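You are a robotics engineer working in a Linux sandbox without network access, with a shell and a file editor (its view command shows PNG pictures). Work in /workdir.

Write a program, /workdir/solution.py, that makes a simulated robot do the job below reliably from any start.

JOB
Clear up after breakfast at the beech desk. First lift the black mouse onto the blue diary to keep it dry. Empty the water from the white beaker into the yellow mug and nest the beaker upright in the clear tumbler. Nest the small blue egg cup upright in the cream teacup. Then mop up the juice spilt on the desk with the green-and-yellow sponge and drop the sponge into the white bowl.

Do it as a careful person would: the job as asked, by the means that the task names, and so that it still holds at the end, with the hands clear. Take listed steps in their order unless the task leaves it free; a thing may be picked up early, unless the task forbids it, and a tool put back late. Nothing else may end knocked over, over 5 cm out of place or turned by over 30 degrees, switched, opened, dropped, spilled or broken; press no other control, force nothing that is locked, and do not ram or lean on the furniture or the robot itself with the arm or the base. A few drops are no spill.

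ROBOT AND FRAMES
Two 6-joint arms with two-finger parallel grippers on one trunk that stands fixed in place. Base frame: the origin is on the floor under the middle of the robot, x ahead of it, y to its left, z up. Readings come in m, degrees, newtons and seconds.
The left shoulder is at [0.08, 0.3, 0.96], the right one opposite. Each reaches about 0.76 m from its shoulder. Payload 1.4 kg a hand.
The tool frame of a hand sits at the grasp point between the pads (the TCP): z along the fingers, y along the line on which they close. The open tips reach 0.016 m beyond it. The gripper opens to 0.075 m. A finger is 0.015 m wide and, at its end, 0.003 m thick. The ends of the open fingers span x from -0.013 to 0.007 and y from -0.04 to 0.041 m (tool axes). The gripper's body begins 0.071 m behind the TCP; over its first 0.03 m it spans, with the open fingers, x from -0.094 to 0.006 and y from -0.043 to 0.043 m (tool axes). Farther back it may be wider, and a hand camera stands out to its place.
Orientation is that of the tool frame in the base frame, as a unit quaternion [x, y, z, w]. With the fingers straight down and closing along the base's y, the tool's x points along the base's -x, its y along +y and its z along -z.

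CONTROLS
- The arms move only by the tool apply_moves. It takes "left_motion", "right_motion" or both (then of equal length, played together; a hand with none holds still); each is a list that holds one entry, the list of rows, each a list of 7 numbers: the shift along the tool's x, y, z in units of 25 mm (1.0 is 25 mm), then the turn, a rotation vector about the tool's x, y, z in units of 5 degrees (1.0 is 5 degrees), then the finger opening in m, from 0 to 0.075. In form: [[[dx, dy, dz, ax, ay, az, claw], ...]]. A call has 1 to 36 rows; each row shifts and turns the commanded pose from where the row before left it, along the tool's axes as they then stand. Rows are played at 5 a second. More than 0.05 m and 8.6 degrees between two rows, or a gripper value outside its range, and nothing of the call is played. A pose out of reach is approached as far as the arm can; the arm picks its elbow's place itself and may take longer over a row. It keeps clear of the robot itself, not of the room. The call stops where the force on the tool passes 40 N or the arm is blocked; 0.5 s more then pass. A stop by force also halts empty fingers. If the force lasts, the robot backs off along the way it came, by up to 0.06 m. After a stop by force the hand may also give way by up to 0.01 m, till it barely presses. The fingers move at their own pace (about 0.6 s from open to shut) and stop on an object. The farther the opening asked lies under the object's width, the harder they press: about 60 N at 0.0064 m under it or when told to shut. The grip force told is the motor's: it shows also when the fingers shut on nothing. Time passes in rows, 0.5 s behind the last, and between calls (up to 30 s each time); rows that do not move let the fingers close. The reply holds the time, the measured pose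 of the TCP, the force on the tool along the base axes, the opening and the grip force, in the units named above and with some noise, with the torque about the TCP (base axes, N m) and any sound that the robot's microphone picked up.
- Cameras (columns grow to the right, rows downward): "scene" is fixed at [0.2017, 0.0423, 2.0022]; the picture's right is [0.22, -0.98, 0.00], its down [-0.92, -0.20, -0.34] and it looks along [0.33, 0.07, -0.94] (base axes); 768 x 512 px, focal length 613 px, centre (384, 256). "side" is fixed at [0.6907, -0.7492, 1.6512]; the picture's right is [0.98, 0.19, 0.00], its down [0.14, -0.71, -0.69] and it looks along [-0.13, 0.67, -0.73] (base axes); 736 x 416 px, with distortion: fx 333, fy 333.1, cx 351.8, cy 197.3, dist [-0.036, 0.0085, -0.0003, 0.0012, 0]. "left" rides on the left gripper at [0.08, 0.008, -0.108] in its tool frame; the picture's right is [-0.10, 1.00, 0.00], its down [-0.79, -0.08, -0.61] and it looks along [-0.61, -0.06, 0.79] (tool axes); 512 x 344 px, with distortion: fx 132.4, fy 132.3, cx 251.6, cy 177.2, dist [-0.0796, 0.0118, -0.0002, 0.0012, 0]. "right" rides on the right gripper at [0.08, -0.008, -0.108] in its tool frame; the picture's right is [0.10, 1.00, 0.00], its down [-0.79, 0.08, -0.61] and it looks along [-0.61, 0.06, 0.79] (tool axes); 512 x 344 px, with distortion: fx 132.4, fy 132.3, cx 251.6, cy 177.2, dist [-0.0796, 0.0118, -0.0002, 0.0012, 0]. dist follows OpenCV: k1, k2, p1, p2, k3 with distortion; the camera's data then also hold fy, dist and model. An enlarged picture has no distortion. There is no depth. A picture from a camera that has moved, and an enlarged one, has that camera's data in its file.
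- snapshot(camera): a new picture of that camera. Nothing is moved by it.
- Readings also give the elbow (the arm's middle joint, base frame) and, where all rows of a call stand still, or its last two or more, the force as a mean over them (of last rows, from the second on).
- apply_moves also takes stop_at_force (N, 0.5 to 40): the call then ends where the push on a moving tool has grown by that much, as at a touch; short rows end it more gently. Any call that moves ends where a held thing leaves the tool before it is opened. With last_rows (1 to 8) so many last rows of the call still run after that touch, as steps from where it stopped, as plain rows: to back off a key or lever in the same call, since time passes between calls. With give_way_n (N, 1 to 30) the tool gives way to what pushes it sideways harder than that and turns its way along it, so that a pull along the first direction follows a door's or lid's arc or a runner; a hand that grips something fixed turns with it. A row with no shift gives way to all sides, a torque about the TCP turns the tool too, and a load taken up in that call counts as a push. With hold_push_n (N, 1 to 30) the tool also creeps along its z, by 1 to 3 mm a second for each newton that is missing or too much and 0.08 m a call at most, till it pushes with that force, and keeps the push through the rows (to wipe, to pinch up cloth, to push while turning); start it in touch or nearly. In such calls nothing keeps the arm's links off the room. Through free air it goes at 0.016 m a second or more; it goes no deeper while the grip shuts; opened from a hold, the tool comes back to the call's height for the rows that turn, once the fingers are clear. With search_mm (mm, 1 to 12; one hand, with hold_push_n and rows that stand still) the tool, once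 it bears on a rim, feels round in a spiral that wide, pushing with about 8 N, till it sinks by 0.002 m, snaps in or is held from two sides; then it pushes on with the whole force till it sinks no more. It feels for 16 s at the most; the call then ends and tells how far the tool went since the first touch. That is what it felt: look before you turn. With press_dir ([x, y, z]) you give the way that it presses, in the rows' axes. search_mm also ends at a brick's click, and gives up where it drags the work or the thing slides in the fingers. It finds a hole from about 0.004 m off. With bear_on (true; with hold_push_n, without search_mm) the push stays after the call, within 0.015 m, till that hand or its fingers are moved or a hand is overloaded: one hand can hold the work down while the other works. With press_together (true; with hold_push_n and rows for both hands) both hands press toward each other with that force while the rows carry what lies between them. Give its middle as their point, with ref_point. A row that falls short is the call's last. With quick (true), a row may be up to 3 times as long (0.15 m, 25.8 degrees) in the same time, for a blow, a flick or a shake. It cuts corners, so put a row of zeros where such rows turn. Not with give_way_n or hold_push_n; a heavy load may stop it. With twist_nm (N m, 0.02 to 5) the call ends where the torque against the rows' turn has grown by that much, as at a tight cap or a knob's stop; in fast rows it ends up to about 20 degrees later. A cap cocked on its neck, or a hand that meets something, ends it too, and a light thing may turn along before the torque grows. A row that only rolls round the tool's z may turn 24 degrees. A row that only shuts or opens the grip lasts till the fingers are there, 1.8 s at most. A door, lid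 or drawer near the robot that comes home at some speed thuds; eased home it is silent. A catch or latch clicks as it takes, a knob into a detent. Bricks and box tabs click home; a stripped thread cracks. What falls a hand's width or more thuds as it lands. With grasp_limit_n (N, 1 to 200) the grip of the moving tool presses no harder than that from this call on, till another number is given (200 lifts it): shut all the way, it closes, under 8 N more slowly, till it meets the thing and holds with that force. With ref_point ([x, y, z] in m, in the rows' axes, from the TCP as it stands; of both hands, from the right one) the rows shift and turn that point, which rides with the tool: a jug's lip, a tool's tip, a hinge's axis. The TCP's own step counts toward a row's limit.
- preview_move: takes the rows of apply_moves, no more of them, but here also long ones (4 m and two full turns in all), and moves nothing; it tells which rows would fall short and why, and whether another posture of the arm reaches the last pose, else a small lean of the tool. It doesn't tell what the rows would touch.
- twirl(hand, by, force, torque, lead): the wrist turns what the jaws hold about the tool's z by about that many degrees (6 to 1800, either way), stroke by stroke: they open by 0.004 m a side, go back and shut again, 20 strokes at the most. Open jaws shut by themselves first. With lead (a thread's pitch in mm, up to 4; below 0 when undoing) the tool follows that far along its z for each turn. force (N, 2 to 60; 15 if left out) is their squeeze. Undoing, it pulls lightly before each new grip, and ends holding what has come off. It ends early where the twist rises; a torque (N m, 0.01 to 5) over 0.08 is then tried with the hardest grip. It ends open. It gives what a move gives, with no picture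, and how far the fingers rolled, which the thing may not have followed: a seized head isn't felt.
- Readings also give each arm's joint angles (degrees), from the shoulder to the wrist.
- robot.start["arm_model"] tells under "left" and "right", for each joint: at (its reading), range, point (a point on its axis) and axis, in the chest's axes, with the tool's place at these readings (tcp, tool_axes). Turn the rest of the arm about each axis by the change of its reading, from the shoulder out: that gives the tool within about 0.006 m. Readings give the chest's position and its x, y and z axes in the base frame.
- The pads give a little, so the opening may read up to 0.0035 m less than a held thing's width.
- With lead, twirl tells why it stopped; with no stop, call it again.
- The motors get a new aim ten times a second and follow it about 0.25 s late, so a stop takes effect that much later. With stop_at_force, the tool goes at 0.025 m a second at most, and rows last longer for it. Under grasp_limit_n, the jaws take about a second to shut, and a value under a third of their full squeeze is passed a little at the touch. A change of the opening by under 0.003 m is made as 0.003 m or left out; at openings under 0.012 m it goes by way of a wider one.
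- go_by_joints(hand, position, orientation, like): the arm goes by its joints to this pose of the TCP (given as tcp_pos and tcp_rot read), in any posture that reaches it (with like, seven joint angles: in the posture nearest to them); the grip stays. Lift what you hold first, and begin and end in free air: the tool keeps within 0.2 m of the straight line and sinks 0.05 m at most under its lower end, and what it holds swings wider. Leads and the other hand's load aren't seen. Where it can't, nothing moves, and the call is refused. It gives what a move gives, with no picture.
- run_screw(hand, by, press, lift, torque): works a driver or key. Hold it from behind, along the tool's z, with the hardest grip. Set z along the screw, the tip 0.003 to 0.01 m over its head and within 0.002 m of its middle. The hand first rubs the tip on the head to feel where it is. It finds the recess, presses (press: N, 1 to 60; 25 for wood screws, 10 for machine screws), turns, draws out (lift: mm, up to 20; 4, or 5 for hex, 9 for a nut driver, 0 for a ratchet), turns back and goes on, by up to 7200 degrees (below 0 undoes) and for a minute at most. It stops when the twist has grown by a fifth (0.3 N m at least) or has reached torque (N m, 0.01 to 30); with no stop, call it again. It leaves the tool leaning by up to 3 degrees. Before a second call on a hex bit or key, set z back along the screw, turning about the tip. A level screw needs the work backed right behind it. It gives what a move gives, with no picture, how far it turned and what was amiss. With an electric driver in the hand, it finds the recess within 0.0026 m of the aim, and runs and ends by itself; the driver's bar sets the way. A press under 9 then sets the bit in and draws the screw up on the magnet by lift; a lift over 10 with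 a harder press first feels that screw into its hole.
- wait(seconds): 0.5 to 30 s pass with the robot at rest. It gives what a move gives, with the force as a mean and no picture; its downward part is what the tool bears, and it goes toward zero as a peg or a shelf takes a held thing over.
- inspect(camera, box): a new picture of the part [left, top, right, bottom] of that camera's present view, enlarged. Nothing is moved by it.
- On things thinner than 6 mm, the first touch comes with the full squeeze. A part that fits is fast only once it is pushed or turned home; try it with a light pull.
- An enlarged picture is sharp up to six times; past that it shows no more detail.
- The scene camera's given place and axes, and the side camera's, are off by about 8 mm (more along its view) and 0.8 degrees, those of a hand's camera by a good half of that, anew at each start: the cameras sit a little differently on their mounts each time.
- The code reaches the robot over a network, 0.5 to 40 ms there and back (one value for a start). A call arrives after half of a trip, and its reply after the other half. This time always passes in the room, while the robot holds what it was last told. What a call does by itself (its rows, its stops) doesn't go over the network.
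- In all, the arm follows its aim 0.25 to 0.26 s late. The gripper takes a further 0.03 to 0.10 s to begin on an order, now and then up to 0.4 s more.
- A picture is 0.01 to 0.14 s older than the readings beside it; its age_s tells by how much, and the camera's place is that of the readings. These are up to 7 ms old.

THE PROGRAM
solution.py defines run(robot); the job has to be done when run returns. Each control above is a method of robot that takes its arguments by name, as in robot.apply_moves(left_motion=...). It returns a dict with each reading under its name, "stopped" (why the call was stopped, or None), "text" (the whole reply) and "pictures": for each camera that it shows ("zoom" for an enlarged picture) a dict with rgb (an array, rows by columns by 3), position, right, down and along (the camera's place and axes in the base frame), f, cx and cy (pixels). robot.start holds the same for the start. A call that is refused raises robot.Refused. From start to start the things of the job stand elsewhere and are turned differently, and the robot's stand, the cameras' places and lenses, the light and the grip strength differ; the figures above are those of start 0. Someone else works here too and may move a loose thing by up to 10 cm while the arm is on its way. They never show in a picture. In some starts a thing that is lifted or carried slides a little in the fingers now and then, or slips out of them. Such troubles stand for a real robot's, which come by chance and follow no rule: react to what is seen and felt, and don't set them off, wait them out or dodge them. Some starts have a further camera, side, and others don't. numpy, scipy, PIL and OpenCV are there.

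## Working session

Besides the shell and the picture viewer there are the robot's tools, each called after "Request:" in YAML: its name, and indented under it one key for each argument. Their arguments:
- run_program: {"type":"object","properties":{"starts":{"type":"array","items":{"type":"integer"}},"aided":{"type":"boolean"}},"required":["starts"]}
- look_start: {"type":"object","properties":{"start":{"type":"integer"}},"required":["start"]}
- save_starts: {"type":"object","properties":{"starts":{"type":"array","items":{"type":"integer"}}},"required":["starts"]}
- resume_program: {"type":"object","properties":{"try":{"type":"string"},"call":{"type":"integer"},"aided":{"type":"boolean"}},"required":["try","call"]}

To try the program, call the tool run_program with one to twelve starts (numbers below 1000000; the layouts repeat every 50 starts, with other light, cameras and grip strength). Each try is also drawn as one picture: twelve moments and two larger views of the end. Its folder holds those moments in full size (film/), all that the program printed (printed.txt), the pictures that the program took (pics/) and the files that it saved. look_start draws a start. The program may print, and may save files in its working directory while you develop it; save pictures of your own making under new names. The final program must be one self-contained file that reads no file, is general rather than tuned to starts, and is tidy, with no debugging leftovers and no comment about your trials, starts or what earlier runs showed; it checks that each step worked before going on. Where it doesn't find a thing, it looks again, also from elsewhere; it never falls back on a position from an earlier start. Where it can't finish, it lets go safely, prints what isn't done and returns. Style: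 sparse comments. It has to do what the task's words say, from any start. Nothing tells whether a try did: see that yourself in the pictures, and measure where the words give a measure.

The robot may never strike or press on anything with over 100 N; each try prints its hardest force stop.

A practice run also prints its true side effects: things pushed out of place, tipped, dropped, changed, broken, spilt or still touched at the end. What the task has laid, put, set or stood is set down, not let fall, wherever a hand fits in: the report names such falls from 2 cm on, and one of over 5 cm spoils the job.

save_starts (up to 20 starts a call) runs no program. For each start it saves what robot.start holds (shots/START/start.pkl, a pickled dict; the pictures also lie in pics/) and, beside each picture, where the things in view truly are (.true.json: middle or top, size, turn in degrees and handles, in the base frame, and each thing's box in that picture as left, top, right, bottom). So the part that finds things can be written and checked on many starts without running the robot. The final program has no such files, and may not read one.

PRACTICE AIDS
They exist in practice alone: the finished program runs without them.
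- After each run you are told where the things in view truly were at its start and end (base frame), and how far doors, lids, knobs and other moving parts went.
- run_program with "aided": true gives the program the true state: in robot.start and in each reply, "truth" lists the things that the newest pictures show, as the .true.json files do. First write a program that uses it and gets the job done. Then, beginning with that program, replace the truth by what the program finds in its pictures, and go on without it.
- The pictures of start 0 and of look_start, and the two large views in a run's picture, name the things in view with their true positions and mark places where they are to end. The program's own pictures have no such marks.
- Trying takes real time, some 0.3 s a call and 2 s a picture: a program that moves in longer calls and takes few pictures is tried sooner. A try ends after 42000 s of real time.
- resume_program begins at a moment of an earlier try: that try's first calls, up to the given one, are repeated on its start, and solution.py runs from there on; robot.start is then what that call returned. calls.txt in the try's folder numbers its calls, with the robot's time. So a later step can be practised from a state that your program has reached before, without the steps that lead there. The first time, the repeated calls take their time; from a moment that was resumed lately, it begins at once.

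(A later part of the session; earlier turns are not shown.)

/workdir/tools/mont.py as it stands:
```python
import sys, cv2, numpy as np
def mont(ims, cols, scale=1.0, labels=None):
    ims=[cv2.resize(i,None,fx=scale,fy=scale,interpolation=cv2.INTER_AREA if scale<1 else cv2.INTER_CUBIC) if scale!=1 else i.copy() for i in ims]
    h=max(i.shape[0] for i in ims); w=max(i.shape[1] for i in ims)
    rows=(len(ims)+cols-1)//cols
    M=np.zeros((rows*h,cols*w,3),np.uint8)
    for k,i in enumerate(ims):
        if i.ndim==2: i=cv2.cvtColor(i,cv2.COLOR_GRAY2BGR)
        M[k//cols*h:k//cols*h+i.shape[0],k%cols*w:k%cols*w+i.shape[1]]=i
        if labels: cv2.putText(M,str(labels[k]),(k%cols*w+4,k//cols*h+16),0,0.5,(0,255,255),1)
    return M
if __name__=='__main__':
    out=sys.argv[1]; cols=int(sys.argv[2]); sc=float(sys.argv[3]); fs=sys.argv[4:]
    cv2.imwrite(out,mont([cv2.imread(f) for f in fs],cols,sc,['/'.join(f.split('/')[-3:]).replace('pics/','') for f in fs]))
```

View /workdir/view/a.png

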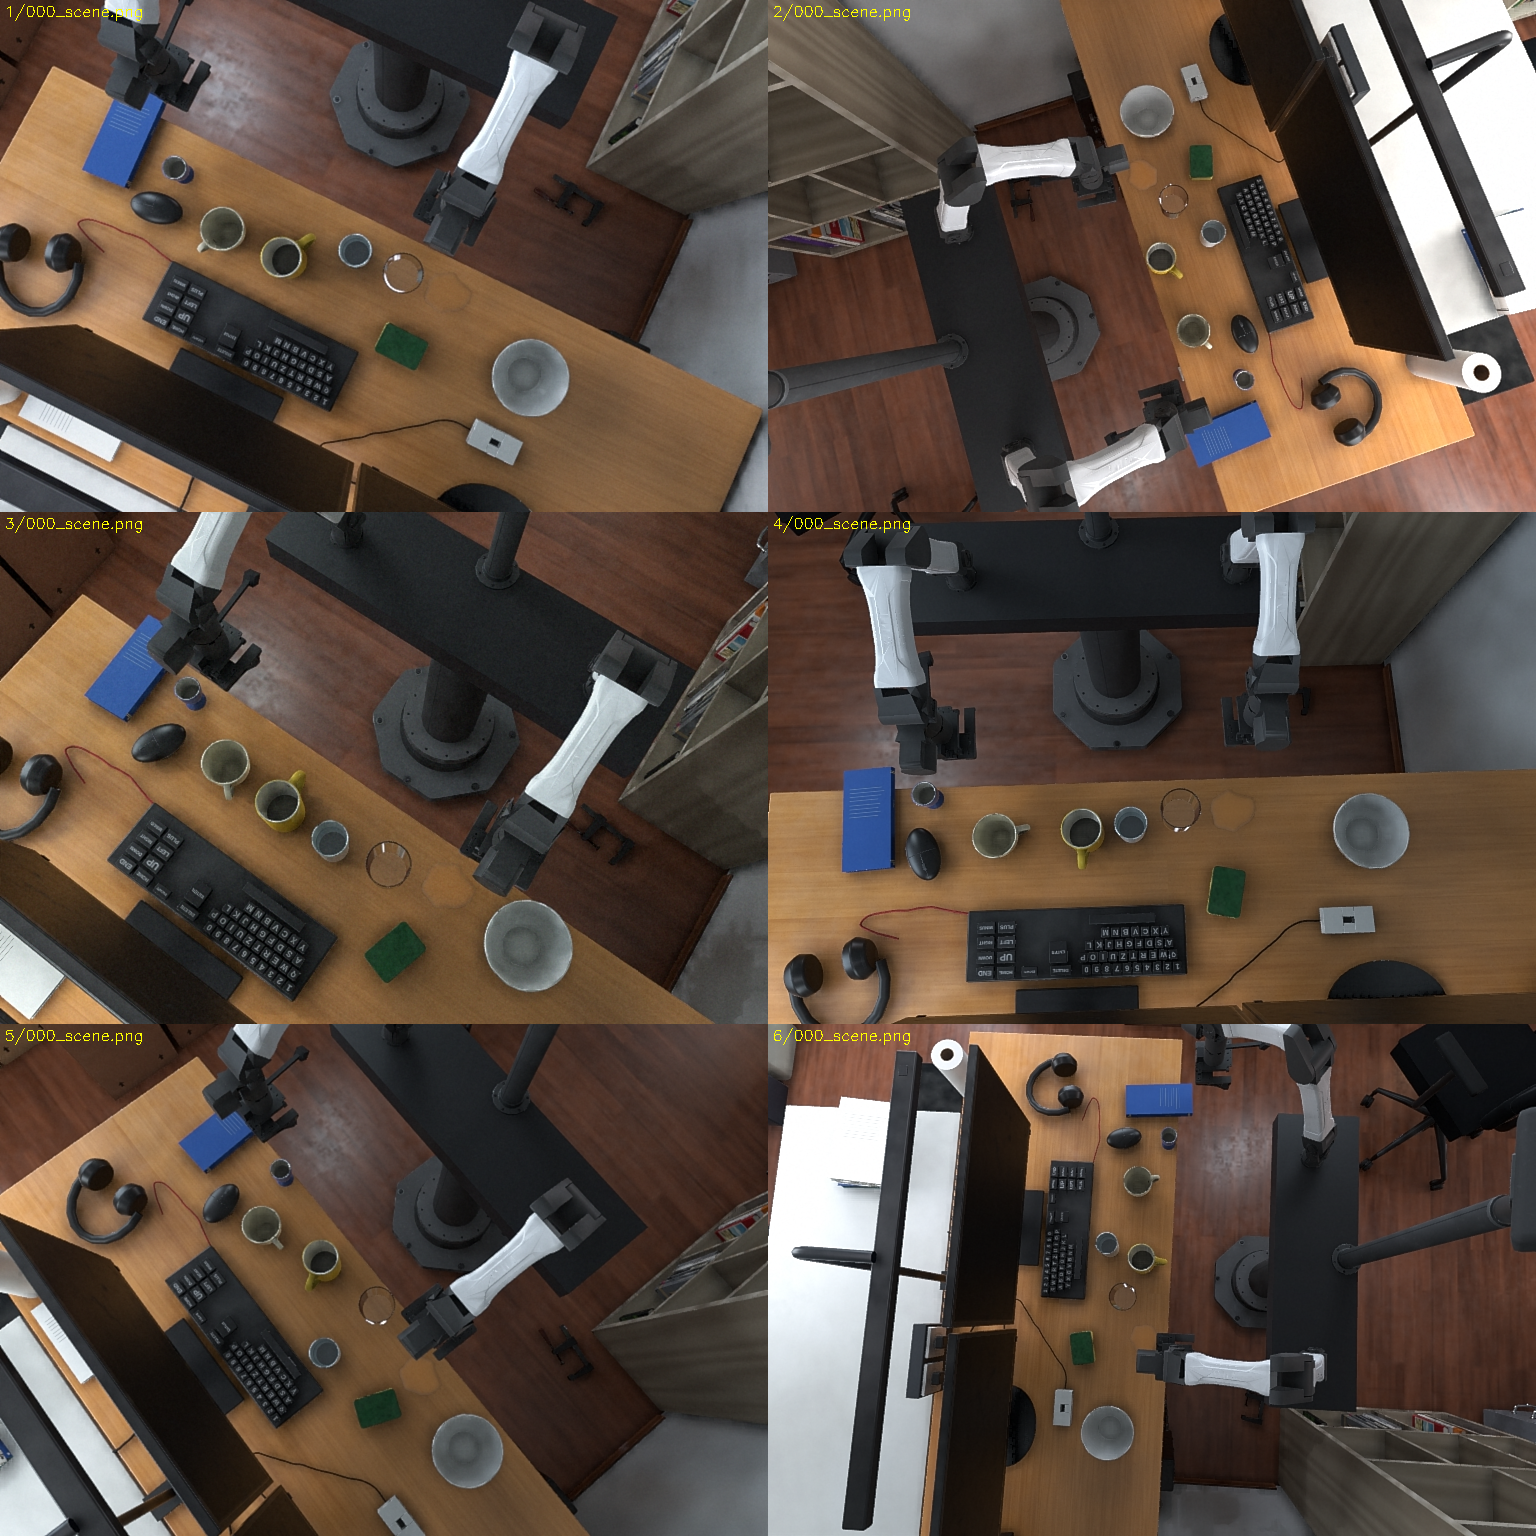

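View /workdir/view/b.png

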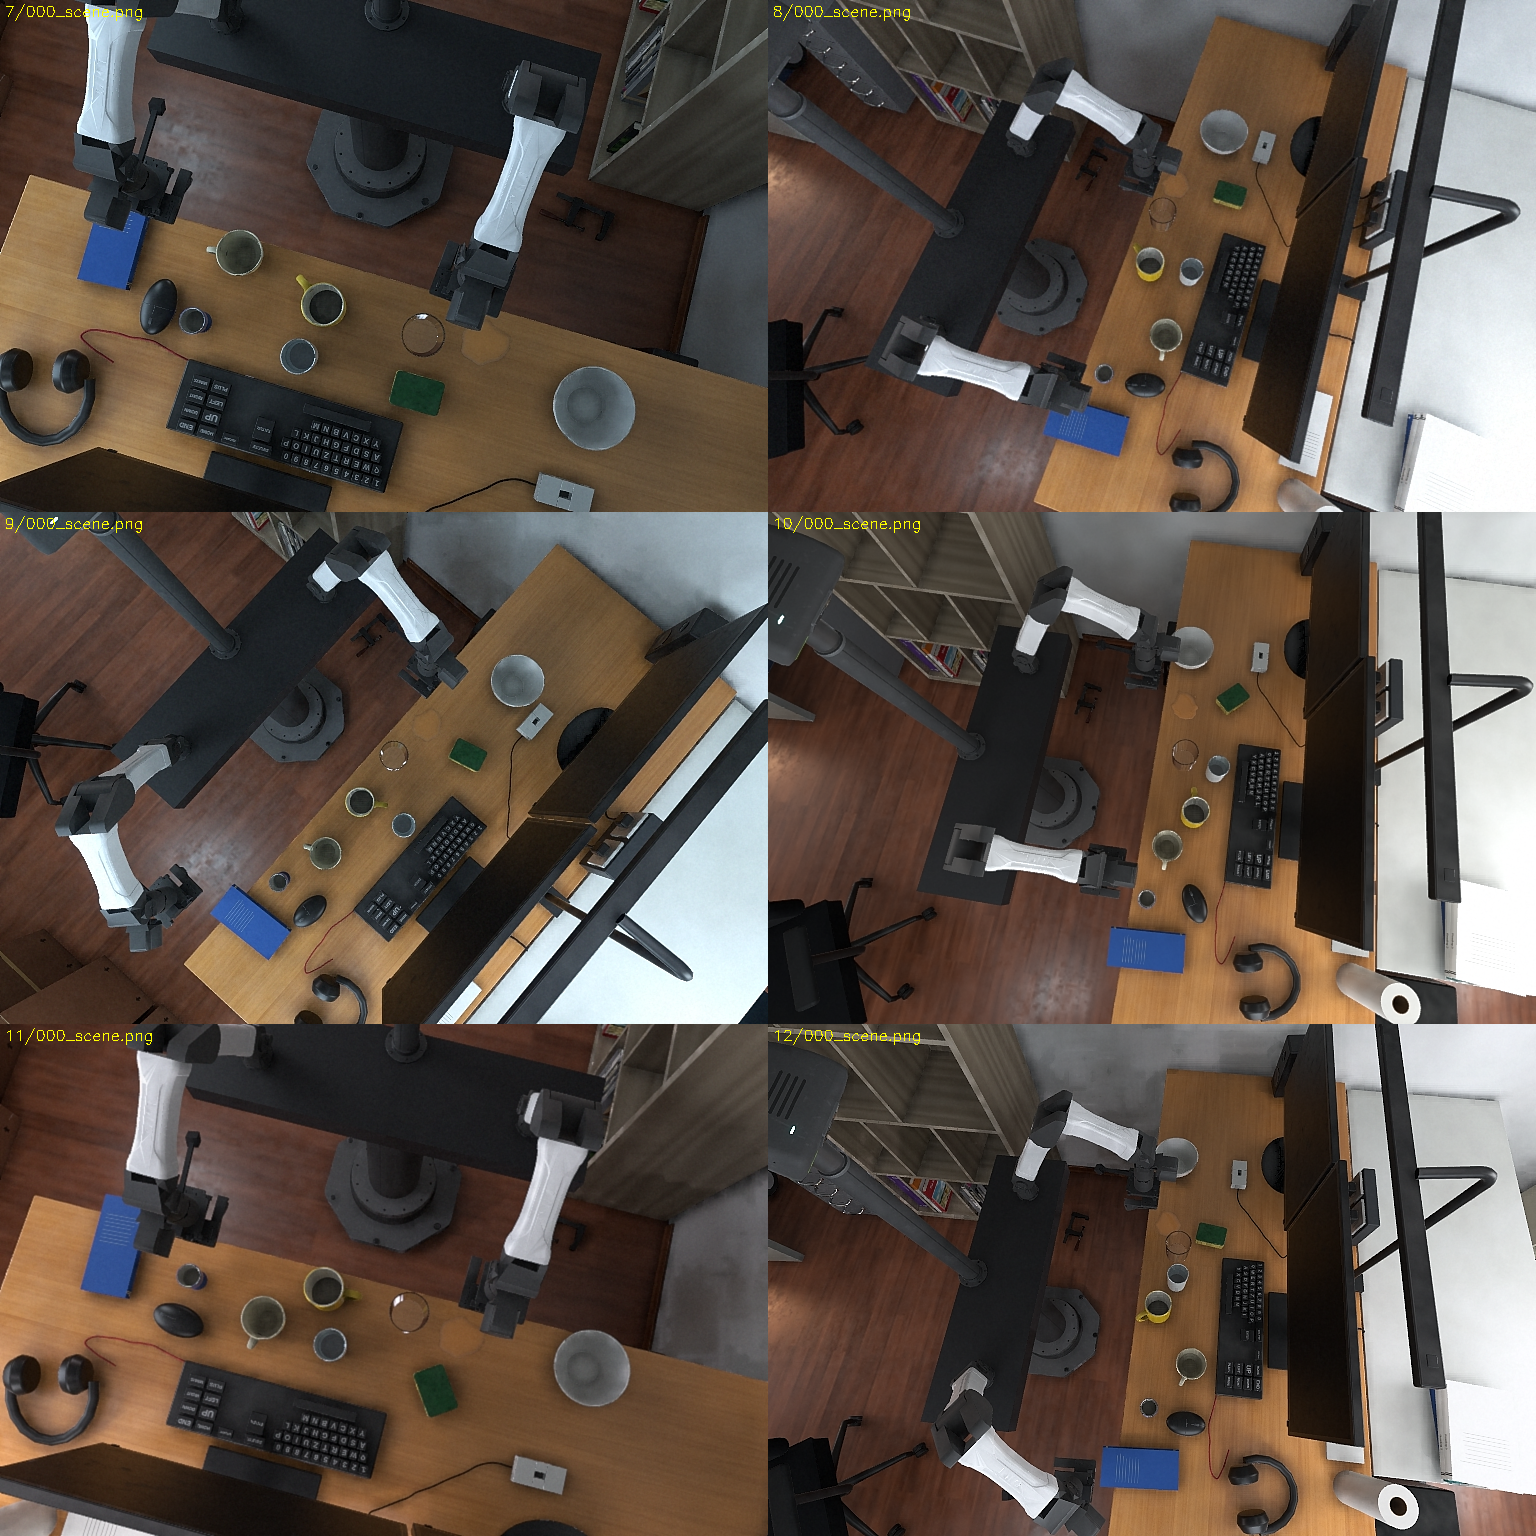

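```bash
cd /workdir; cat > solution.py <<'E'
import numpy as np, time, os, pickle, cv2
from scipy.spatial.transform import Rotation as Rot
def show(r,tag):
    print('---',tag, list(r.get('pictures',{})), r['stopped']); print(r['text'])
def run(robot):
    print(os.getcwd(), os.listdir('.'), os.path.exists('/workdir/tools'), [a for a in dir(robot) if not a.startswith('_')])
    t=time.time()
    r=robot.apply_moves(left_motion=[[[0,0,0,0,0,0,0.075]]*3]); show(r,'still'); print(time.time()-t); t=time.time()
    r=robot.apply_moves(left_motion=[[[0,0,0,0,0,0,0.075]]*3]); print(r['left_tcp_pos'],time.time()-t); t=time.time()
    r=robot.apply_moves(left_motion=[[[1,0,-1,0,0,0,0.075]]*4],right_motion=[[[1,0,-1,0,0,0,0.075]]*4]); show(r,'back'); print(time.time()-t); t=time.time()
    for k in range(3):
        r=robot.apply_moves(left_motion=[[[0,0,0,0,0,0,0.075]]*1]); print(r['left_tcp_pos'],r['left_tcp_rot'],r['time'],time.time()-t); t=time.time()
    for k in range(4):
        r=robot.apply_moves(left_motion=[[[0,0.08,0,0,0,0,0.075]]*1]); print(r['left_tcp_pos'],r['left_tcp_rot'],r['time'],time.time()-t); t=time.time()
    r=robot.snapshot(camera='scene'); show(r,'snap'); print(time.time()-t); t=time.time()
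    for box in ([250,160,378,288],[330,210,490,330],[490,230,700,370]):
        r=robot.inspect(camera='scene',box=box); p=r['pictures']['zoom']; print({k:(v if k!='rgb' else v.shape) for k,v in p.items()},r['time'],time.time()-t); t=time.time()
    show(r,'inspect')
    for box in ([340,140,460,270],[310,140,410,300]):
        r=robot.inspect(camera='side',box=box); p=r['pictures']['zoom']; print({k:(v if k!='rgb' else v.shape) for k,v in p.items()},r['time'],time.time()-t); t=time.time()
    for box in ([170,130,340,300],[0,0,512,344]):
        r=robot.inspect(camera='left',box=box); p=r['pictures']['zoom']; print({k:(v if k!='rgb' else v.shape) for k,v in p.items()},r['time'],time.time()-t); t=time.time()
    r=robot.preview_move(left_motion=[[[-20,0,0,0,0,0,0.075]]]); print(r)
    r=robot.wait(seconds=1); show(r,'wait')
E
```

```text
(no output)
```

Request:
run_program:
  starts: [0]

```text
start 0: the program crashed; ended at 9 s after 12 calls; force stops 0; side effects: none; picture: runs/003_start0/film.png
truly, at the start (base frame, m): computer mouse middle [0.678, -0.3, 0.81], turned 85.0 degrees; diary middle [0.575, -0.437, 0.8], turned 2.0 degrees; tape water cup middle [0.577, 0.125, 0.835], turned -91.0 degrees; mug middle [0.588, -0.018, 0.837], turned -29.0 degrees; tumbler middle [0.696, 0.198, 0.836], turned -40.0 degrees; egg cup middle [0.543, -0.268, 0.821], turned 97.0 degrees; teacup middle [0.631, -0.166, 0.821], turned -174.0 degrees; sponge middle [0.731, 0.357, 0.806]; cereal bowl middle [0.598, 0.549, 0.824], turned -69.0 degrees; audio lead middle [0.776, -0.351, 0.792]; keyboard minus key middle [0.801, -0.183, 0.82], slid to -0.0 (shut 0.0, open 0.002); keyboard plus key middle [0.801, -0.143, 0.82], slid to -0.0 (shut 0.0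, open 0.002); keyboard key y middle [0.818, 0.166, 0.817], slid to -0.0 (shut 0.0, open 0.002)
truly, at the end (base frame, m): computer mouse middle [0.678, -0.3, 0.81], turned 85.0 degrees; diary middle [0.575, -0.437, 0.8], turned 2.0 degrees; tape water cup middle [0.577, 0.125, 0.835], turned -91.0 degrees; mug middle [0.588, -0.018, 0.837], turned -29.0 degrees; tumbler middle [0.696, 0.198, 0.836], turned -40.0 degrees; egg cup middle [0.543, -0.268, 0.821], turned 97.0 degrees; teacup middle [0.631, -0.166, 0.821], turned -174.0 degrees; sponge middle [0.731, 0.357, 0.806]; cereal bowl middle [0.598, 0.549, 0.824], turned -69.0 degrees
truly, parts that move: keyboard minus key slides from 0 (shut) to 2 (open) mm: -0 at the start, -0 to -0 on the way, -0 at the end; keyboard plus key slides from 0 (shut) to 2 (open) mm: -0 at the start, -0 to -0 on the way, -0 at the end; keyboard key y slides from 0 (shut) to 2 (open) mm: -0 at the start, -0 to -0 on the way, -0 at the end
.08, 0.3, 0.03]
right_wrist_torque: [0.0, 0.0, 0.01]
right_width: 0.0749
right_gripper_force: 0.1
right_joint angles: [0.0, 26.7, 0.0, 93.3, 59.7, 89.7, -0.3]
right_elbow: [0.1989, -0.3, 1.1959]
left joints allow a turn about the tool's z of: [120.0, -120.0]
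chest position: [-0.0001, 0.0001, 0.9602]
chest axes: [[1.0, 0.0, 0.0], [0.0, 1.0, 0.0], [0.0, 0.0, 1.0]]
5.0500099658966064
[0.3982, 0.3031, 0.8854] 5.026957273483276
--- back [] None
time: 3.6
left_tcp_pos: [0.3002, 0.3026, 0.9831]
left_tcp_rot: [-0.002, 1.0, 0.003, 0.003]
left_contact_force: [4.9, 0.1, 1.2]
left_wrist_torque: [-0.03, -0.01, 0.03]
left_width: 0.0749
left_gripper_force: 0.1
left_joint angles: [-0.4, 2.3, 0.0, 101.5, 75.9, 90.3, -0.2]
left_elbow: [0.0909, 0.3, 1.2237]
right_tcp_pos: [0.2999, -0.3, 0.9838]
right_tcp_rot: [-0.002, 1.0, 0.003, 0.004]
right_contact_force: [3.7, 0.5, 0.8]
right_wrist_torque: [-0.04, -0.01, -0.02]
right_width: 0.0749
right_gripper_force: 0.0
right_joint angles: [-0.1, 2.1, 0.0, 101.6, 75.9, 89.7, -0.4]
right_elbow: [0.0899, -0.3, 1.2241]
left joints allow a turn about the tool's z of: [120.0, -120.0]
right joints allow a turn about the tool's z of: [120.0, -120.0]
chest position: [-0.0001, 0.0001, 0.9602]
chest axes: [[1.0, 0.0, 0.0], [0.0, 1.0, 0.0], [0.0, 0.0, 1.0]]
6.018455743789673
[0.3002, 0.3024, 0.9831] [-0.001, 1.0, 0.003, 0.003] 4.3 2.8257927894592285
[0.3002, 0.3024, 0.9831] [-0.001, 1.0, 0.003, 0.003] 5.0 2.8205626010894775
[0.3001, 0.3024, 0.9831] [-0.001, 1.0, 0.003, 0.003] 5.7 4.434974908828735
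[0.2993, 0.3036, 0.9831] [-0.002, 1.0, 0.003, 0.001] 6.5 3.8450052738189697
[0.2997, 0.3044, 0.9833] [-0.002, 1.0, 0.003, 0.002] 7.2 3.6614956855773926
[0.2997, 0.307, 0.9833] [-0.002, 1.0, 0.003, 0.002] 7.9 4.144577741622925
[0.2991, 0.3087, 0.9831] [-0.002, 1.0, 0.003, 0.001] 8.6 4.0639612674713135
--- snap ['scene'] None
taken
1.3969614505767822
Traceback (most recent call last):
  File "solution.py", line 17, in run
    r=robot.inspect(camera='scene',box=box); p=r['pictures']['zoom']; print({k:(v if k!='rgb' else v.shape) for k,v in p.items()},r['time'],time.time()-t); t=time.time()
                                                                                                                                  ~^^^^^^^^
KeyError: 'time'
```

```bash
cd /workdir; ls runs/003_start0 runs/003_start0/*; head -30 runs/003_start0/printed.txt; cat runs/003_start0/calls.txt | cut -c1-200
```

```text
runs/003_start0/calls.txt
runs/003_start0/film.png
runs/003_start0/printed.txt
runs/003_start0/solution.py

runs/003_start0:
calls.txt
film
film.png
pics
printed.txt
solution.py

runs/003_start0/film:
00_0s.png
01_0s.png
02_5s.png
03_5s.png
04_5s.png
05_5s.png
06_9s.png
07_9s.png
08_9s.png
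09_9s.png
10_9s.png
11_9s.png

runs/003_start0/pics:
000_left.json
000_left.png
000_right.json
000_right.png
000_scene.json
000_scene.png
000_side.json
000_side.png
012_scene.json
012_scene.png
013_zoom.json
013_zoom.png
/workdir/runs/003_start0 ['.link', 'solution.py', 'printed.txt', 'pics'] True ['Refused', 'start']
--- still [] None
time: 1.1
left_tcp_pos: [0.3982, 0.3031, 0.8854]
left_tcp_rot: [-0.002, 1.0, 0.003, 0.004]
left_contact_force: [-0.4, 0.0, -0.2]
left_mean force: [-0.01, -0.39, -0.21]
left_wrist_torque: [0.01, 0.01, -0.03]
left_width: 0.0749
left_gripper_force: 0.0
left_joint angles: [-0.4, 26.6, 0.0, 93.2, 59.7, 90.3, -0.2]
left_elbow: [0.1979, 0.3011, 1.1958]
right_tcp_pos: [0.398, -0.2991, 0.8843]
right_tcp_rot: [-0.003, 1.0, 0.002, 0.003]
right_contact_force: [0.2, -0.1, -0.1]
right_mean force: [0.08, 0.3, 0.03]
right_wrist_torque: [0.0, 0.0, 0.01]
right_width: 0.0749
right_gripper_force: 0.1
right_joint angles: [0.0, 26.7, 0.0, 93.3, 59.7, 89.7, -0.3]
right_elbow: [0.1989, -0.3, 1.1959]
left joints allow a turn about the tool's z of: [120.0, -120.0]
chest position: [-0.0001, 0.0001, 0.9602]
chest axes: [[1.0, 0.0, 0.0], [0.0, 1.0, 0.0], [0.0, 0.0, 1.0]]
5.0500099658966064
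[0.3982, 0.3031, 0.8854] 5.026957273483276
--- back [] None
time: 3.6
left_tcp_pos: [0.3002, 0.3026, 0.9831]
left_tcp_rot: [-0.002, 1.0, 0.003, 0.003]
1 1.1 s apply_moves
2 2.3 s apply_moves
3 3.6 s apply_moves
4 4.3 s apply_moves
5 5.0 s apply_moves
6 5.7 s apply_moves
7 6.5 s apply_moves
8 7.2 s apply_moves
9 7.9 s apply_moves
10 8.6 s apply_moves
11 8.6 s snapshot
12 8.6 s inspect
```

```bash
cd /workdir; mkdir -p lib; cat > lib/kin.py <<'E'
import numpy as np
from scipy.spatial.transform import Rotation as Rot, Slerp
def rv(v): return Rot.from_rotvec(v).as_matrix()
def Rx(d): return rv([np.radians(d),0,0])
def Ry(d): return rv([0,np.radians(d),0])
def Rz(d): return rv([0,0,np.radians(d)])
def logR(R): return Rot.from_matrix(R).as_rotvec()
DOWN=np.diag([-1.,1,-1])
def tool(yaw=0,pitch=0,roll=0):
    "pitch>0: fingers lean forward along heading yaw"
    return Rz(yaw)@Ry(-pitch)@DOWN@Rz(roll)
class Arm:
    def __init__(s,start,hand):
        m=start['arm_model'][hand]; k=[0,1,3,4,5,6]; c=np.array(start['chest position'])
        s.at=np.array(m['at'])[k]; s.rng=np.array(m['range'])[k]
        s.pt=np.array(m['point'])[k]+c; s.ax=np.array(m['axis'])[k]; s.ax/=np.linalg.norm(s.ax,axis=1)[:,None]
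        s.p0=np.array(m['tcp'])+c; s.R0=Rot.from_matrix(np.array(m['tool_axes']).T).as_matrix()
    def fk(s,q,full=False):
        R=np.eye(3); t=np.zeros(3); P=[];A=[]
        for i in range(6):
            p=R@s.pt[i]+t; a=R@s.ax[i]; P.append(p);A.append(a)
            Q=rv(a*np.radians(q[i]-s.at[i])); R=Q@R; t=Q@(t-p)+p
        if full: return R@s.p0+t,R@s.R0,np.array(P),np.array(A)
        return R@s.p0+t,R@s.R0
    def ik(s,p,R,q0,n=40):
        q=np.array(q0,float)
        for _ in range(n):
            pp,RR,P,A=s.fk(q,True)
            e=np.r_[p-pp,0.2*logR(R@RR.T)]
            if np.linalg.norm(e)<1e-4: break
            J=np.r_[np.cross(A,pp-P).T,0.2*A.T]
            d=np.degrees(J.T@np.linalg.solve(J@J.T+1e-5*np.eye(6),e))
            d*=min(1,25/np.abs(d).max())
            q=np.clip(q+d,s.rng[:,0],s.rng[:,1])
        return q,np.linalg.norm(e)
class Hand:
    def __init__(s,robot,hand):
        s.robot=robot; s.h=hand; s.r=robot.start; s.w=s.r[hand+'_width']; 
        if 'arm_model' in robot.start: s.arm=Arm(robot.start,hand)
    @property
    def p(s): return np.array(s.r[s.h+'_tcp_pos'])
    @property
    def R(s): return Rot.from_quat(s.r[s.h+'_tcp_rot']).as_matrix()
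    @property
    def q(s): return np.array(s.r[s.h+'_joint angles'])[[0,1,3,4,5,6]]
    def rows(s,way,w=None,step=0.04,ang=8):
        if w is not None: s.w=w
        p,R=s.p,s.R; rows=[]
        for p1,R1 in way:
            p1=np.array(p1,float); v=logR(R.T@R1)
            n=max(1,int(np.ceil(max(np.linalg.norm(p1-p)/step,np.degrees(np.linalg.norm(v))/ang))))
            d=(p1-p)/n
            for i in range(n):
                rows.append([*(R.T@d/0.025),*(np.degrees(v)/n/5),s.w]); R=R@rv(v/n)
            p=p1
        return [[float(x) for x in r] for r in rows]
    def go(s,way,w=None,step=0.04,ang=8,**kw):
        rows=s.rows(way,w,step,ang)
        for i in range(0,len(rows),36):
            s.r=s.robot.apply_moves(**{s.h+'_motion':[rows[i:i+36]]},**kw)
            if s.r['stopped']: print('STOP',s.r['stopped']); break
        return s.r
E
cat > solution.py <<'E'
import sys; sys.path.insert(0,'/workdir/lib')
import numpy as np, time, os, pickle, cv2
from kin import *
def run(robot):
    L=Hand(robot,'left'); Rr=Hand(robot,'right'); log=[]
    t=time.time()
    r=robot.apply_moves(left_motion=[[[1,0,-1,0,0,0,0.075]]*4],right_motion=[[[1,0,-1,0,0,0,0.075]]*4]); L.r=Rr.r=r
    for box in ([250,160,378,288],[330,210,490,330],[490,230,700,370]):
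        r=robot.inspect(camera='scene',box=box); p=r['pictures']['zoom']; print({k:(v if k!='rgb' else v.shape) for k,v in p.items()},time.time()-t); t=time.time()
    print(r['text'],list(r))
    for box in ([340,140,460,270],[310,140,410,300]):
        r=robot.inspect(camera='side',box=box); p=r['pictures']['zoom']; print({k:(v if k!='rgb' else v.shape) for k,v in p.items()},time.time()-t); t=time.time()
    r=robot.preview_move(left_motion=[[[-20,0,0,0,0,0,0.075]]]); print(r)
    r=robot.preview_move(left_motion=[[[-2,0,0,0,0,0,0.075]]]); print(r)
    def pics(H):
        r=robot.snapshot(camera=H.h); z=robot.inspect(camera=H.h,box=[130,80,380,330]); p=z['pictures']['zoom']; print({k:(v if k!='rgb' else v.shape) for k,v in p.items()})
        print(H.p,H.q,H.arm.fk(H.q)[0]-H.p,time.time()-t)
        log.append((H.r,r,z))
    L.go([([0.577,0.125,0.98],tool(-20,0))]); pics(L)
    L.go([([0.577,0.125,0.92],tool(-20,0))]); pics(L)
    r=robot.inspect(camera='side',box=[290,60,440,210])
    L.go([([0.55,0.135,0.92],tool(-20,45))]); pics(L)
    r=robot.inspect(camera='side',box=[290,60,440,210])
    L.go([([0.696,0.198,0.95],tool(-10,20))]); pics(L)
    L.go([([0.56,0.3,0.93],tool(0,0))]); pics(L)
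    Rr.go([([0.678,-0.3,0.98],tool(0,0)),([0.678,-0.3,0.88],tool(0,0))]); pics(Rr)
    r=robot.inspect(camera='side',box=[290,150,480,340])
    Rr.go([([0.543,-0.268,0.9],tool(0,0))]); pics(Rr)
    pickle.dump(log,open('log.pkl','wb'))
E
```

```text
(no output)
```

Request:
run_program:
  starts: [0]
  aided: true

```text
start 0: the program ran to its end; ended at 10 s after 32 calls; force stops 0; side effects: none; picture: runs/004_start0/film.png
truly, at the start (base frame, m): computer mouse middle [0.678, -0.3, 0.81], turned 85.0 degrees; diary middle [0.575, -0.437, 0.8], turned 2.0 degrees; tape water cup middle [0.577, 0.125, 0.835], turned -91.0 degrees; mug middle [0.588, -0.018, 0.837], turned -29.0 degrees; tumbler middle [0.696, 0.198, 0.836], turned -40.0 degrees; egg cup middle [0.543, -0.268, 0.821], turned 97.0 degrees; teacup middle [0.631, -0.166, 0.821], turned -174.0 degrees; sponge middle [0.731, 0.357, 0.806]; cereal bowl middle [0.598, 0.549, 0.824], turned -69.0 degrees; audio lead middle [0.776, -0.351, 0.792]; keyboard minus key middle [0.801, -0.183, 0.82], slid to -0.0 (shut 0.0, open 0.002); keyboard plus key middle [0.801, -0.143, 0.82], slid to -0.0 (shut 0.0, open 0.002); keyboard key y middle [0.818, 0.166, 0.817], slid to -0.0 (shut 0.0, open 0.002)
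truly, at the end (base frame, m): computer mouse middle [0.678, -0.3, 0.81], turned 85.0 degrees; diary middle [0.575, -0.437, 0.8], turned 2.0 degrees; tape water cup middle [0.577, 0.125, 0.835], turned -91.0 degrees; mug middle [0.588, -0.018, 0.837], turned -29.0 degrees; tumbler middle [0.696, 0.198, 0.836], turned -40.0 degrees; egg cup middle [0.543, -0.268, 0.821], turned 97.0 degrees; teacup middle [0.631, -0.166, 0.821], turned -174.0 degrees; sponge middle [0.731, 0.357, 0.806]; cereal bowl middle [0.598, 0.549, 0.824], turned -69.0 degrees; keyboard space key middle [0.793, 0.082, 0.818], slid to -0.0 (shut 0.0, open 0.002); keyboard key y middle [0.818, 0.166, 0.817], slid to -0.0 (shut 0.0, open 0.002); keyboard key x middle [0.818, 0.146, 0.817], slid to -0.0 (shut 0.0, open 0.002); keyboard key c middle [0.818, 0.127, 0.818], slid to -0.0 (shut 0.0, open 0.002); keyboard key v middle [0.818, 0.107, 0.818], slid to -0.0 (shut 0.0, open 0.002); keyboard key b middle [0.818, 0.088, 0.818], slid to -0.0 (shut 0.0, open 0.002); keyboard key a middle [0.841, 0.173, 0.817], slid to -0.0 (shut 0.0, open 0.002)
truly, parts that move: keyboard minus key slides from 0 (shut) to 2 (open) mm: -0 at the start, -0 to -0 on the way, -0 at the end; keyboard plus key slides from 0 (shut) to 2 (open) mm: -0 at the start, -0 to -0 on the way, -0 at the end; keyboard key y slides from 0 (shut) to 2 (open) mm: -0 at the start, -0 to -0 on the way, -0 at the end; keyboard space key slides from 0 (shut) to 2 (open) mm: -0 at the start, -0 to -0 on the way, -0 at the end; keyboard key x slides from 0 (shut) to 2 (open) mm: -0 at the start, -0 to -0 on the way, -0 at the end; keyboard key c slides from 0 (shut) to 2 (open) mm: -0 at the start, -0 to -0 on the way, -0 at the end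; keyboard key v slides from 0 (shut) to 2 (open) mm: -0 at the start, -0 to -0 on the way, -0 at the end; keyboard key b slides from 0 (shut) to 2 (open) mm: -0 at the start, -0 to -0 on the way, -0 at the end
, 0.0042]), 'down': array([ 0.7551, -0.2086,  0.6216]), 'along': array([ 0.6004, -0.1604, -0.7833]), 'f': 160.4, 'cx': 252.3, 'cy': 131.4, 'age_s': 0.026, 'rgb': (346, 512, 3)}
[0.4336 0.2152 0.9835] [12.6 36.4 55.5 87.3 90.2  2.9] [-0.00032156 -0.00025884  0.00020151] 12.170100450515747
{'position': array([0.3642, 0.2315, 1.0839]), 'right': array([0.2727, 0.9621, 0.0032]), 'down': array([ 0.7532, -0.2155,  0.6215]), 'along': array([ 0.5986, -0.1672, -0.7834]), 'f': 160.4, 'cx': 252.3, 'cy': 131.4, 'age_s': 0.046, 'rgb': (346, 512, 3)}
[0.4429 0.2098 0.9768] [13.  39.3 52.2 87.7 90.1  2.7] [-0.00034098  0.00011428  0.00042719] 18.870803356170654
{'position': array([0.4285, 0.1874, 0.9346]), 'right': array([0.402 , 0.9132, 0.0658]), 'down': array([ 0.1055, -0.1176,  0.9875]), 'along': array([ 0.9096, -0.39  , -0.1436]), 'f': 160.4, 'cx': 252.3, 'cy': 131.4, 'age_s': 0.048, 'rgb': (346, 512, 3)}
[0.5503 0.1352 0.9126] [18.3 27.4 94.6 13.8 88.9 -1. ] [-0.00030592  0.00025192  0.00014878] 34.37634468078613
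{'position': array([0.5104, 0.2043, 0.9979]), 'right': array([0.338 , 0.9399, 0.0474]), 'down': array([ 0.2731, -0.1462,  0.9508]), 'along': array([ 0.9006, -0.3085, -0.3061]), 'f': 160.4, 'cx': 252.3, 'cy': 131.4, 'age_s': 0.037, 'rgb': (346, 512, 3)}
[0.6305 0.163  0.9539] [13.2 60.4 23.3 61.6 88.4 -1.4] [ 0.00017208 -0.00044998  0.00068436] 44.284892082214355
{'position': array([0.5028, 0.212 , 0.9879]), 'right': array([0.3303, 0.9432, 0.0369]), 'down': array([ 0.3604, -0.1621,  0.9186]), 'along': array([ 0.8724, -0.29  , -0.3934]), 'f': 160.4, 'cx': 252.3, 'cy': 131.4, 'age_s': 0.023, 'rgb': (346, 512, 3)}
[0.6187 0.1735 0.9324] [12.4 64.6 18.3 68.  88.5 -1.5] [-0.00023126  0.00050161 -0.0004384 ] 51.465611934661865
{'position': array([ 0.3629, -0.3083,  1.0916]), 'right': array([-0.1012,  0.9948,  0.0053]), 'down': array([0.7791, 0.0759, 0.6223]), 'along': array([ 0.6187,  0.067 , -0.7828]), 'f': 160.4, 'cx': 252.3, 'cy': 131.4, 'age_s': 0.021, 'rgb': (346, 512, 3)}
[ 0.4432 -0.2998  0.9846] [-0.1 36.6 54.9 87.7 89.7 -0.3] [-2.17705764e-05 -1.81296781e-04  1.99600774e-04] 62.88333344459534
{'position': array([ 0.4036, -0.297 ,  1.0547]), 'right': array([-0.1028,  0.9947,  0.0053]), 'down': array([0.7765, 0.0769, 0.6254]), 'along': array([ 0.6217,  0.0684, -0.7803]), 'f': 160.4, 'cx': 252.3, 'cy': 131.4, 'age_s': 0.042, 'rgb': (346, 512, 3)}
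[ 0.4846 -0.2883  0.948 ] [ 1.3 48.6 42.7 87.7 89.7  1.1] [-0.00027913 -0.00030425  0.00016259] 70.26321625709534
```

```bash
cd /workdir; cut -c1-420 runs/004_start0/printed.txt | head -24; ls runs/004_start0/pics/*.png | xargs -n1 basename | tr '\n' ' '; python3 - <<'E'
import sys; sys.path.insert(0,'lib')
from kin import *
import pickle
st=pickle.load(open('shots/0/start.pkl','rb'))
A=Arm(st,'left')
print(A.pt, np.linalg.norm(np.diff(A.pt,axis=0),axis=1))
print('min pitch for reach; rows z, cols radial dist from (0.06,0.3)')
rs=np.arange(0.25,0.80,0.05); print('    ',np.round(rs,2))
for z in [0.80,0.83,0.86,0.89,0.92,0.95,0.98,1.02,1.06]:
    row=[]
    for r in rs:
        ok=[]
        for pit in range(-60,121,5):
            q,e=A.ik(np.array([0.06+r,0.3,z]),tool(0,pit),[0,45,70,40,90,0])
            if e<1e-3: ok.append(pit)
        row.append(f'{min(ok)}..{max(ok)}' if ok else '-')
    print(z,row)
E
```

```text
{'position': array([0.2017, 0.0423, 2.0022]), 'right': array([ 0.2162, -0.9763,  0.    ]), 'down': array([-0.9198, -0.2037, -0.3353]), 'along': array([ 0.3274,  0.0725, -0.9421]), 'f': 2453.4, 'cx': 664.0, 'cy': 384.0, 'age_s': 0.088, 'rgb': (512, 768, 3)} 9.23335576057434
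{'position': array([0.2017, 0.0423, 2.0022]), 'right': array([ 0.2162, -0.9763,  0.    ]), 'down': array([-0.9198, -0.2037, -0.3353]), 'along': array([ 0.3274,  0.0725, -0.9421]), 'f': 2617.0, 'cx': 273.1, 'cy': 196.3, 'age_s': 0.098, 'rgb': (512, 768, 3)} 1.0710084438323975
{'position': array([0.2017, 0.0423, 2.0022]), 'right': array([ 0.2162, -0.9763,  0.    ]), 'down': array([-0.9198, -0.2037, -0.3353]), 'along': array([ 0.3274,  0.0725, -0.9421]), 'f': 2243.1, 'cx': -387.7, 'cy': 95.1, 'age_s': 0.062, 'rgb': (512, 768, 3)} 1.232128381729126
3.66 times; it has an f, cx and cy of its own ['stopped', 'text', '3.66 times; it has an f, cx and cy of its own', 'truth', 'pictures']
{'position': array([ 0.6907, -0.7492,  1.6512]), 'right': array([0.9809, 0.1948, 0.    ]), 'down': array([ 0.1414, -0.7123, -0.6875]), 'along': array([-0.1339,  0.6743, -0.7262]), 'f': 1061.8, 'cx': 213.7, 'cy': 183.1, 'age_s': 0.048, 'rgb': (416, 736, 3)} 1.5832445621490479
{'position': array([ 0.6907, -0.7492,  1.6512]), 'right': array([0.9809, 0.1948, 0.    ]), 'down': array([ 0.1414, -0.7123, -0.6875]), 'along': array([-0.1339,  0.6743, -0.7262]), 'f': 863.3, 'cx': 346.7, 'cy': 148.6, 'age_s': 0.058, 'rgb': (416, 736, 3)} 1.5228826999664307
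{'stopped': None, 'text': 'left hand would fall short: row 1 (row 1: joint 4 at its end (1 is at the shoulder); short by 0.356 m and 0.0 degrees; no clear posture reaches the last pose from here)', 'left hand would fall short': 'row 1 (row 1: joint 4 at its end (1 is at the shoulder); short by 0.356 m and 0.0 degrees; no clear posture reaches the last pose from here)', 'truth': [{'name': 'computer mouse', 'centre': [
{'stopped': None, 'text': 'every row is in reach', 'every row is in reach': '', 'truth': [{'name': 'computer mouse', 'centre': [0.678, -0.3, 0.81], 'size': [0.066, 0.112, 0.04], 'yaw': 85.0, 'tilt': 0, 'foot_top_z': [0.79, 0.83]}, {'name': 'diary', 'centre': [0.575, -0.437, 0.8], 'size': [0.02, 0.1, 0.21], 'yaw': 2.0, 'tilt': 90, 'foot_top_z': [0.79, 0.81]}, {'name': 'tape water cup', 'centre': [0.577, 0.125, 0.835],
{'position': array([0.355 , 0.236 , 1.0904]), 'right': array([0.2632, 0.9647, 0.0042]), 'down': array([ 0.7551, -0.2086,  0.6216]), 'along': array([ 0.6004, -0.1604, -0.7833]), 'f': 160.4, 'cx': 252.3, 'cy': 131.4, 'age_s': 0.026, 'rgb': (346, 512, 3)}
[0.4336 0.2152 0.9835] [12.6 36.4 55.5 87.3 90.2  2.9] [-0.00032156 -0.00025884  0.00020151] 12.170100450515747
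{'position': array([0.3642, 0.2315, 1.0839]), 'right': array([0.2727, 0.9621, 0.0032]), 'down': array([ 0.7532, -0.2155,  0.6215]), 'along': array([ 0.5986, -0.1672, -0.7834]), 'f': 160.4, 'cx': 252.3, 'cy': 131.4, 'age_s': 0.046, 'rgb': (346, 512, 3)}
[0.4429 0.2098 0.9768] [13.  39.3 52.2 87.7 90.1  2.7] [-0.00034098  0.00011428  0.00042719] 18.870803356170654
{'position': array([0.4285, 0.1874, 0.9346]), 'right': array([0.402 , 0.9132, 0.0658]), 'down': array([ 0.1055, -0.1176,  0.9875]), 'along': array([ 0.9096, -0.39  , -0.1436]), 'f': 160.4, 'cx': 252.3, 'cy': 131.4, 'age_s': 0.048, 'rgb': (346, 512, 3)}
[0.5503 0.1352 0.9126] [18.3 27.4 94.6 13.8 88.9 -1. ] [-0.00030592  0.00025192  0.00014878] 34.37634468078613
{'position': array([0.5104, 0.2043, 0.9979]), 'right': array([0.338 , 0.9399, 0.0474]), 'down': array([ 0.2731, -0.1462,  0.9508]), 'along': array([ 0.9006, -0.3085, -0.3061]), 'f': 160.4, 'cx': 252.3, 'cy': 131.4, 'age_s': 0.037, 'rgb': (346, 512, 3)}
[0.6305 0.163  0.9539] [13.2 60.4 23.3 61.6 88.4 -1.4] [ 0.00017208 -0.00044998  0.00068436] 44.284892082214355
{'position': array([0.5028, 0.212 , 0.9879]), 'right': array([0.3303, 0.9432, 0.0369]), 'down': array([ 0.3604, -0.1621,  0.9186]), 'along': array([ 0.8724, -0.29  , -0.3934]), 'f': 160.4, 'cx': 252.3, 'cy': 131.4, 'age_s': 0.023, 'rgb': (346, 512, 3)}
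[0.6187 0.1735 0.9324] [12.4 64.6 18.3 68.  88.5 -1.5] [-0.00023126  0.00050161 -0.0004384 ] 51.465611934661865
{'position': array([ 0.3629, -0.3083,  1.0916]), 'right': array([-0.1012,  0.9948,  0.0053]), 'down': array([0.7791, 0.0759, 0.6223]), 'along': array([ 0.6187,  0.067 , -0.7828]), 'f': 160.4, 'cx': 252.3, 'cy': 131.4, 'age_s': 0.021, 'rgb': (346, 512, 3)}
[ 0.4432 -0.2998  0.9846] [-0.1 36.6 54.9 87.7 89.7 -0.3] [-2.17705764e-05 -1.81296781e-04  1.99600774e-04] 62.88333344459534
{'position': array([ 0.4036, -0.297 ,  1.0547]), 'right': array([-0.1028,  0.9947,  0.0053]), 'down': array([0.7765, 0.0769, 0.6254]), 'along': array([ 0.6217,  0.0684, -0.7803]), 'f': 160.4, 'cx': 252.3, 'cy': 131.4, 'age_s': 0.042, 'rgb': (346, 512, 3)}
[ 0.4846 -0.2883  0.948 ] [ 1.3 48.6 42.7 87.7 89.7  1.1] [-0.00027913 -0.00030425  0.00016259] 70.26321625709534
000_left.png 000_right.png 000_scene.png 000_side.png 002_zoom.png 003_zoom.png 004_zoom.png 005_zoom.png 006_zoom.png 010_left.png 011_zoom.png 013_left.png 014_zoom.png 015_zoom.png 018_left.png 019_zoom.png 020_zoom.png 022_left.png 023_zoom.png 025_left.png 026_zoom.png 028_right.png 029_zoom.png 030_zoom.png 032_right.png 033_zoom.png [[0.0599 0.3001 0.9193]
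 [0.0799 0.3002 0.9602]
 [0.1983 0.3008 1.1962]
 [0.4406 0.3021 1.1261]
 [0.4805 0.3024 1.0524]
 [0.4413 0.3023 1.0168]] [0.04552823 0.26403583 0.25223995 0.08380805 0.0529529 ]
min pitch for reach; rows z, cols radial dist from (0.06,0.3)
     [0.25 0.3  0.35 0.4  0.45 0.5  0.55 0.6  0.65 0.7  0.75]
0.8 ['-45..45', '-35..60', '-25..65', '-15..70', '-5..75', '5..80', '15..85', '30..95', '40..100', '55..120', '75..100']
0.83 ['-45..50', '-35..60', '-25..70', '-15..75', '-5..80', '5..85', '20..90', '30..95', '40..105', '55..120', '75..105']
0.86 ['-40..55', '-30..65', '-20..75', '-10..80', '0..80', '10..85', '20..90', '30..95', '45..105', '55..120', '75..110']
0.89 ['-35..60', '-25..70', '-15..80', '-10..80', '0..85', '10..90', '25..95', '35..100', '45..105', '60..120', '75..115']
0.92 ['-25..70', '-20..75', '-10..85', '-5..85', '5..90', '15..95', '25..95', '35..100', '45..110', '60..120', '75..120']
0.95 ['-20..75', '-15..80', '-5..90', '0..90', '10..95', '15..95', '30..100', '40..105', '50..110', '60..120', '80..120']
0.98 ['-10..85', '-5..85', '0..95', '5..95', '10..95', '20..100', '30..105', '40..110', '55..115', '65..120', '80..120']
1.02 ['0..90', '0..95', '5..100', '10..100', '20..100', '25..105', '35..110', '45..110', '55..120', '70..120', '85..120']
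1.06 ['10..100', '10..105', '15..110', '20..110', '25..110', '30..110', '40..110', '50..115', '60..120', '75..120', '90..120']
```

```bash
cd /workdir; python3 tools/mont.py view/a.png 3 1 $(ls runs/004_start0/pics/00[2-6]_zoom.png)
```

```text
(no output)
```

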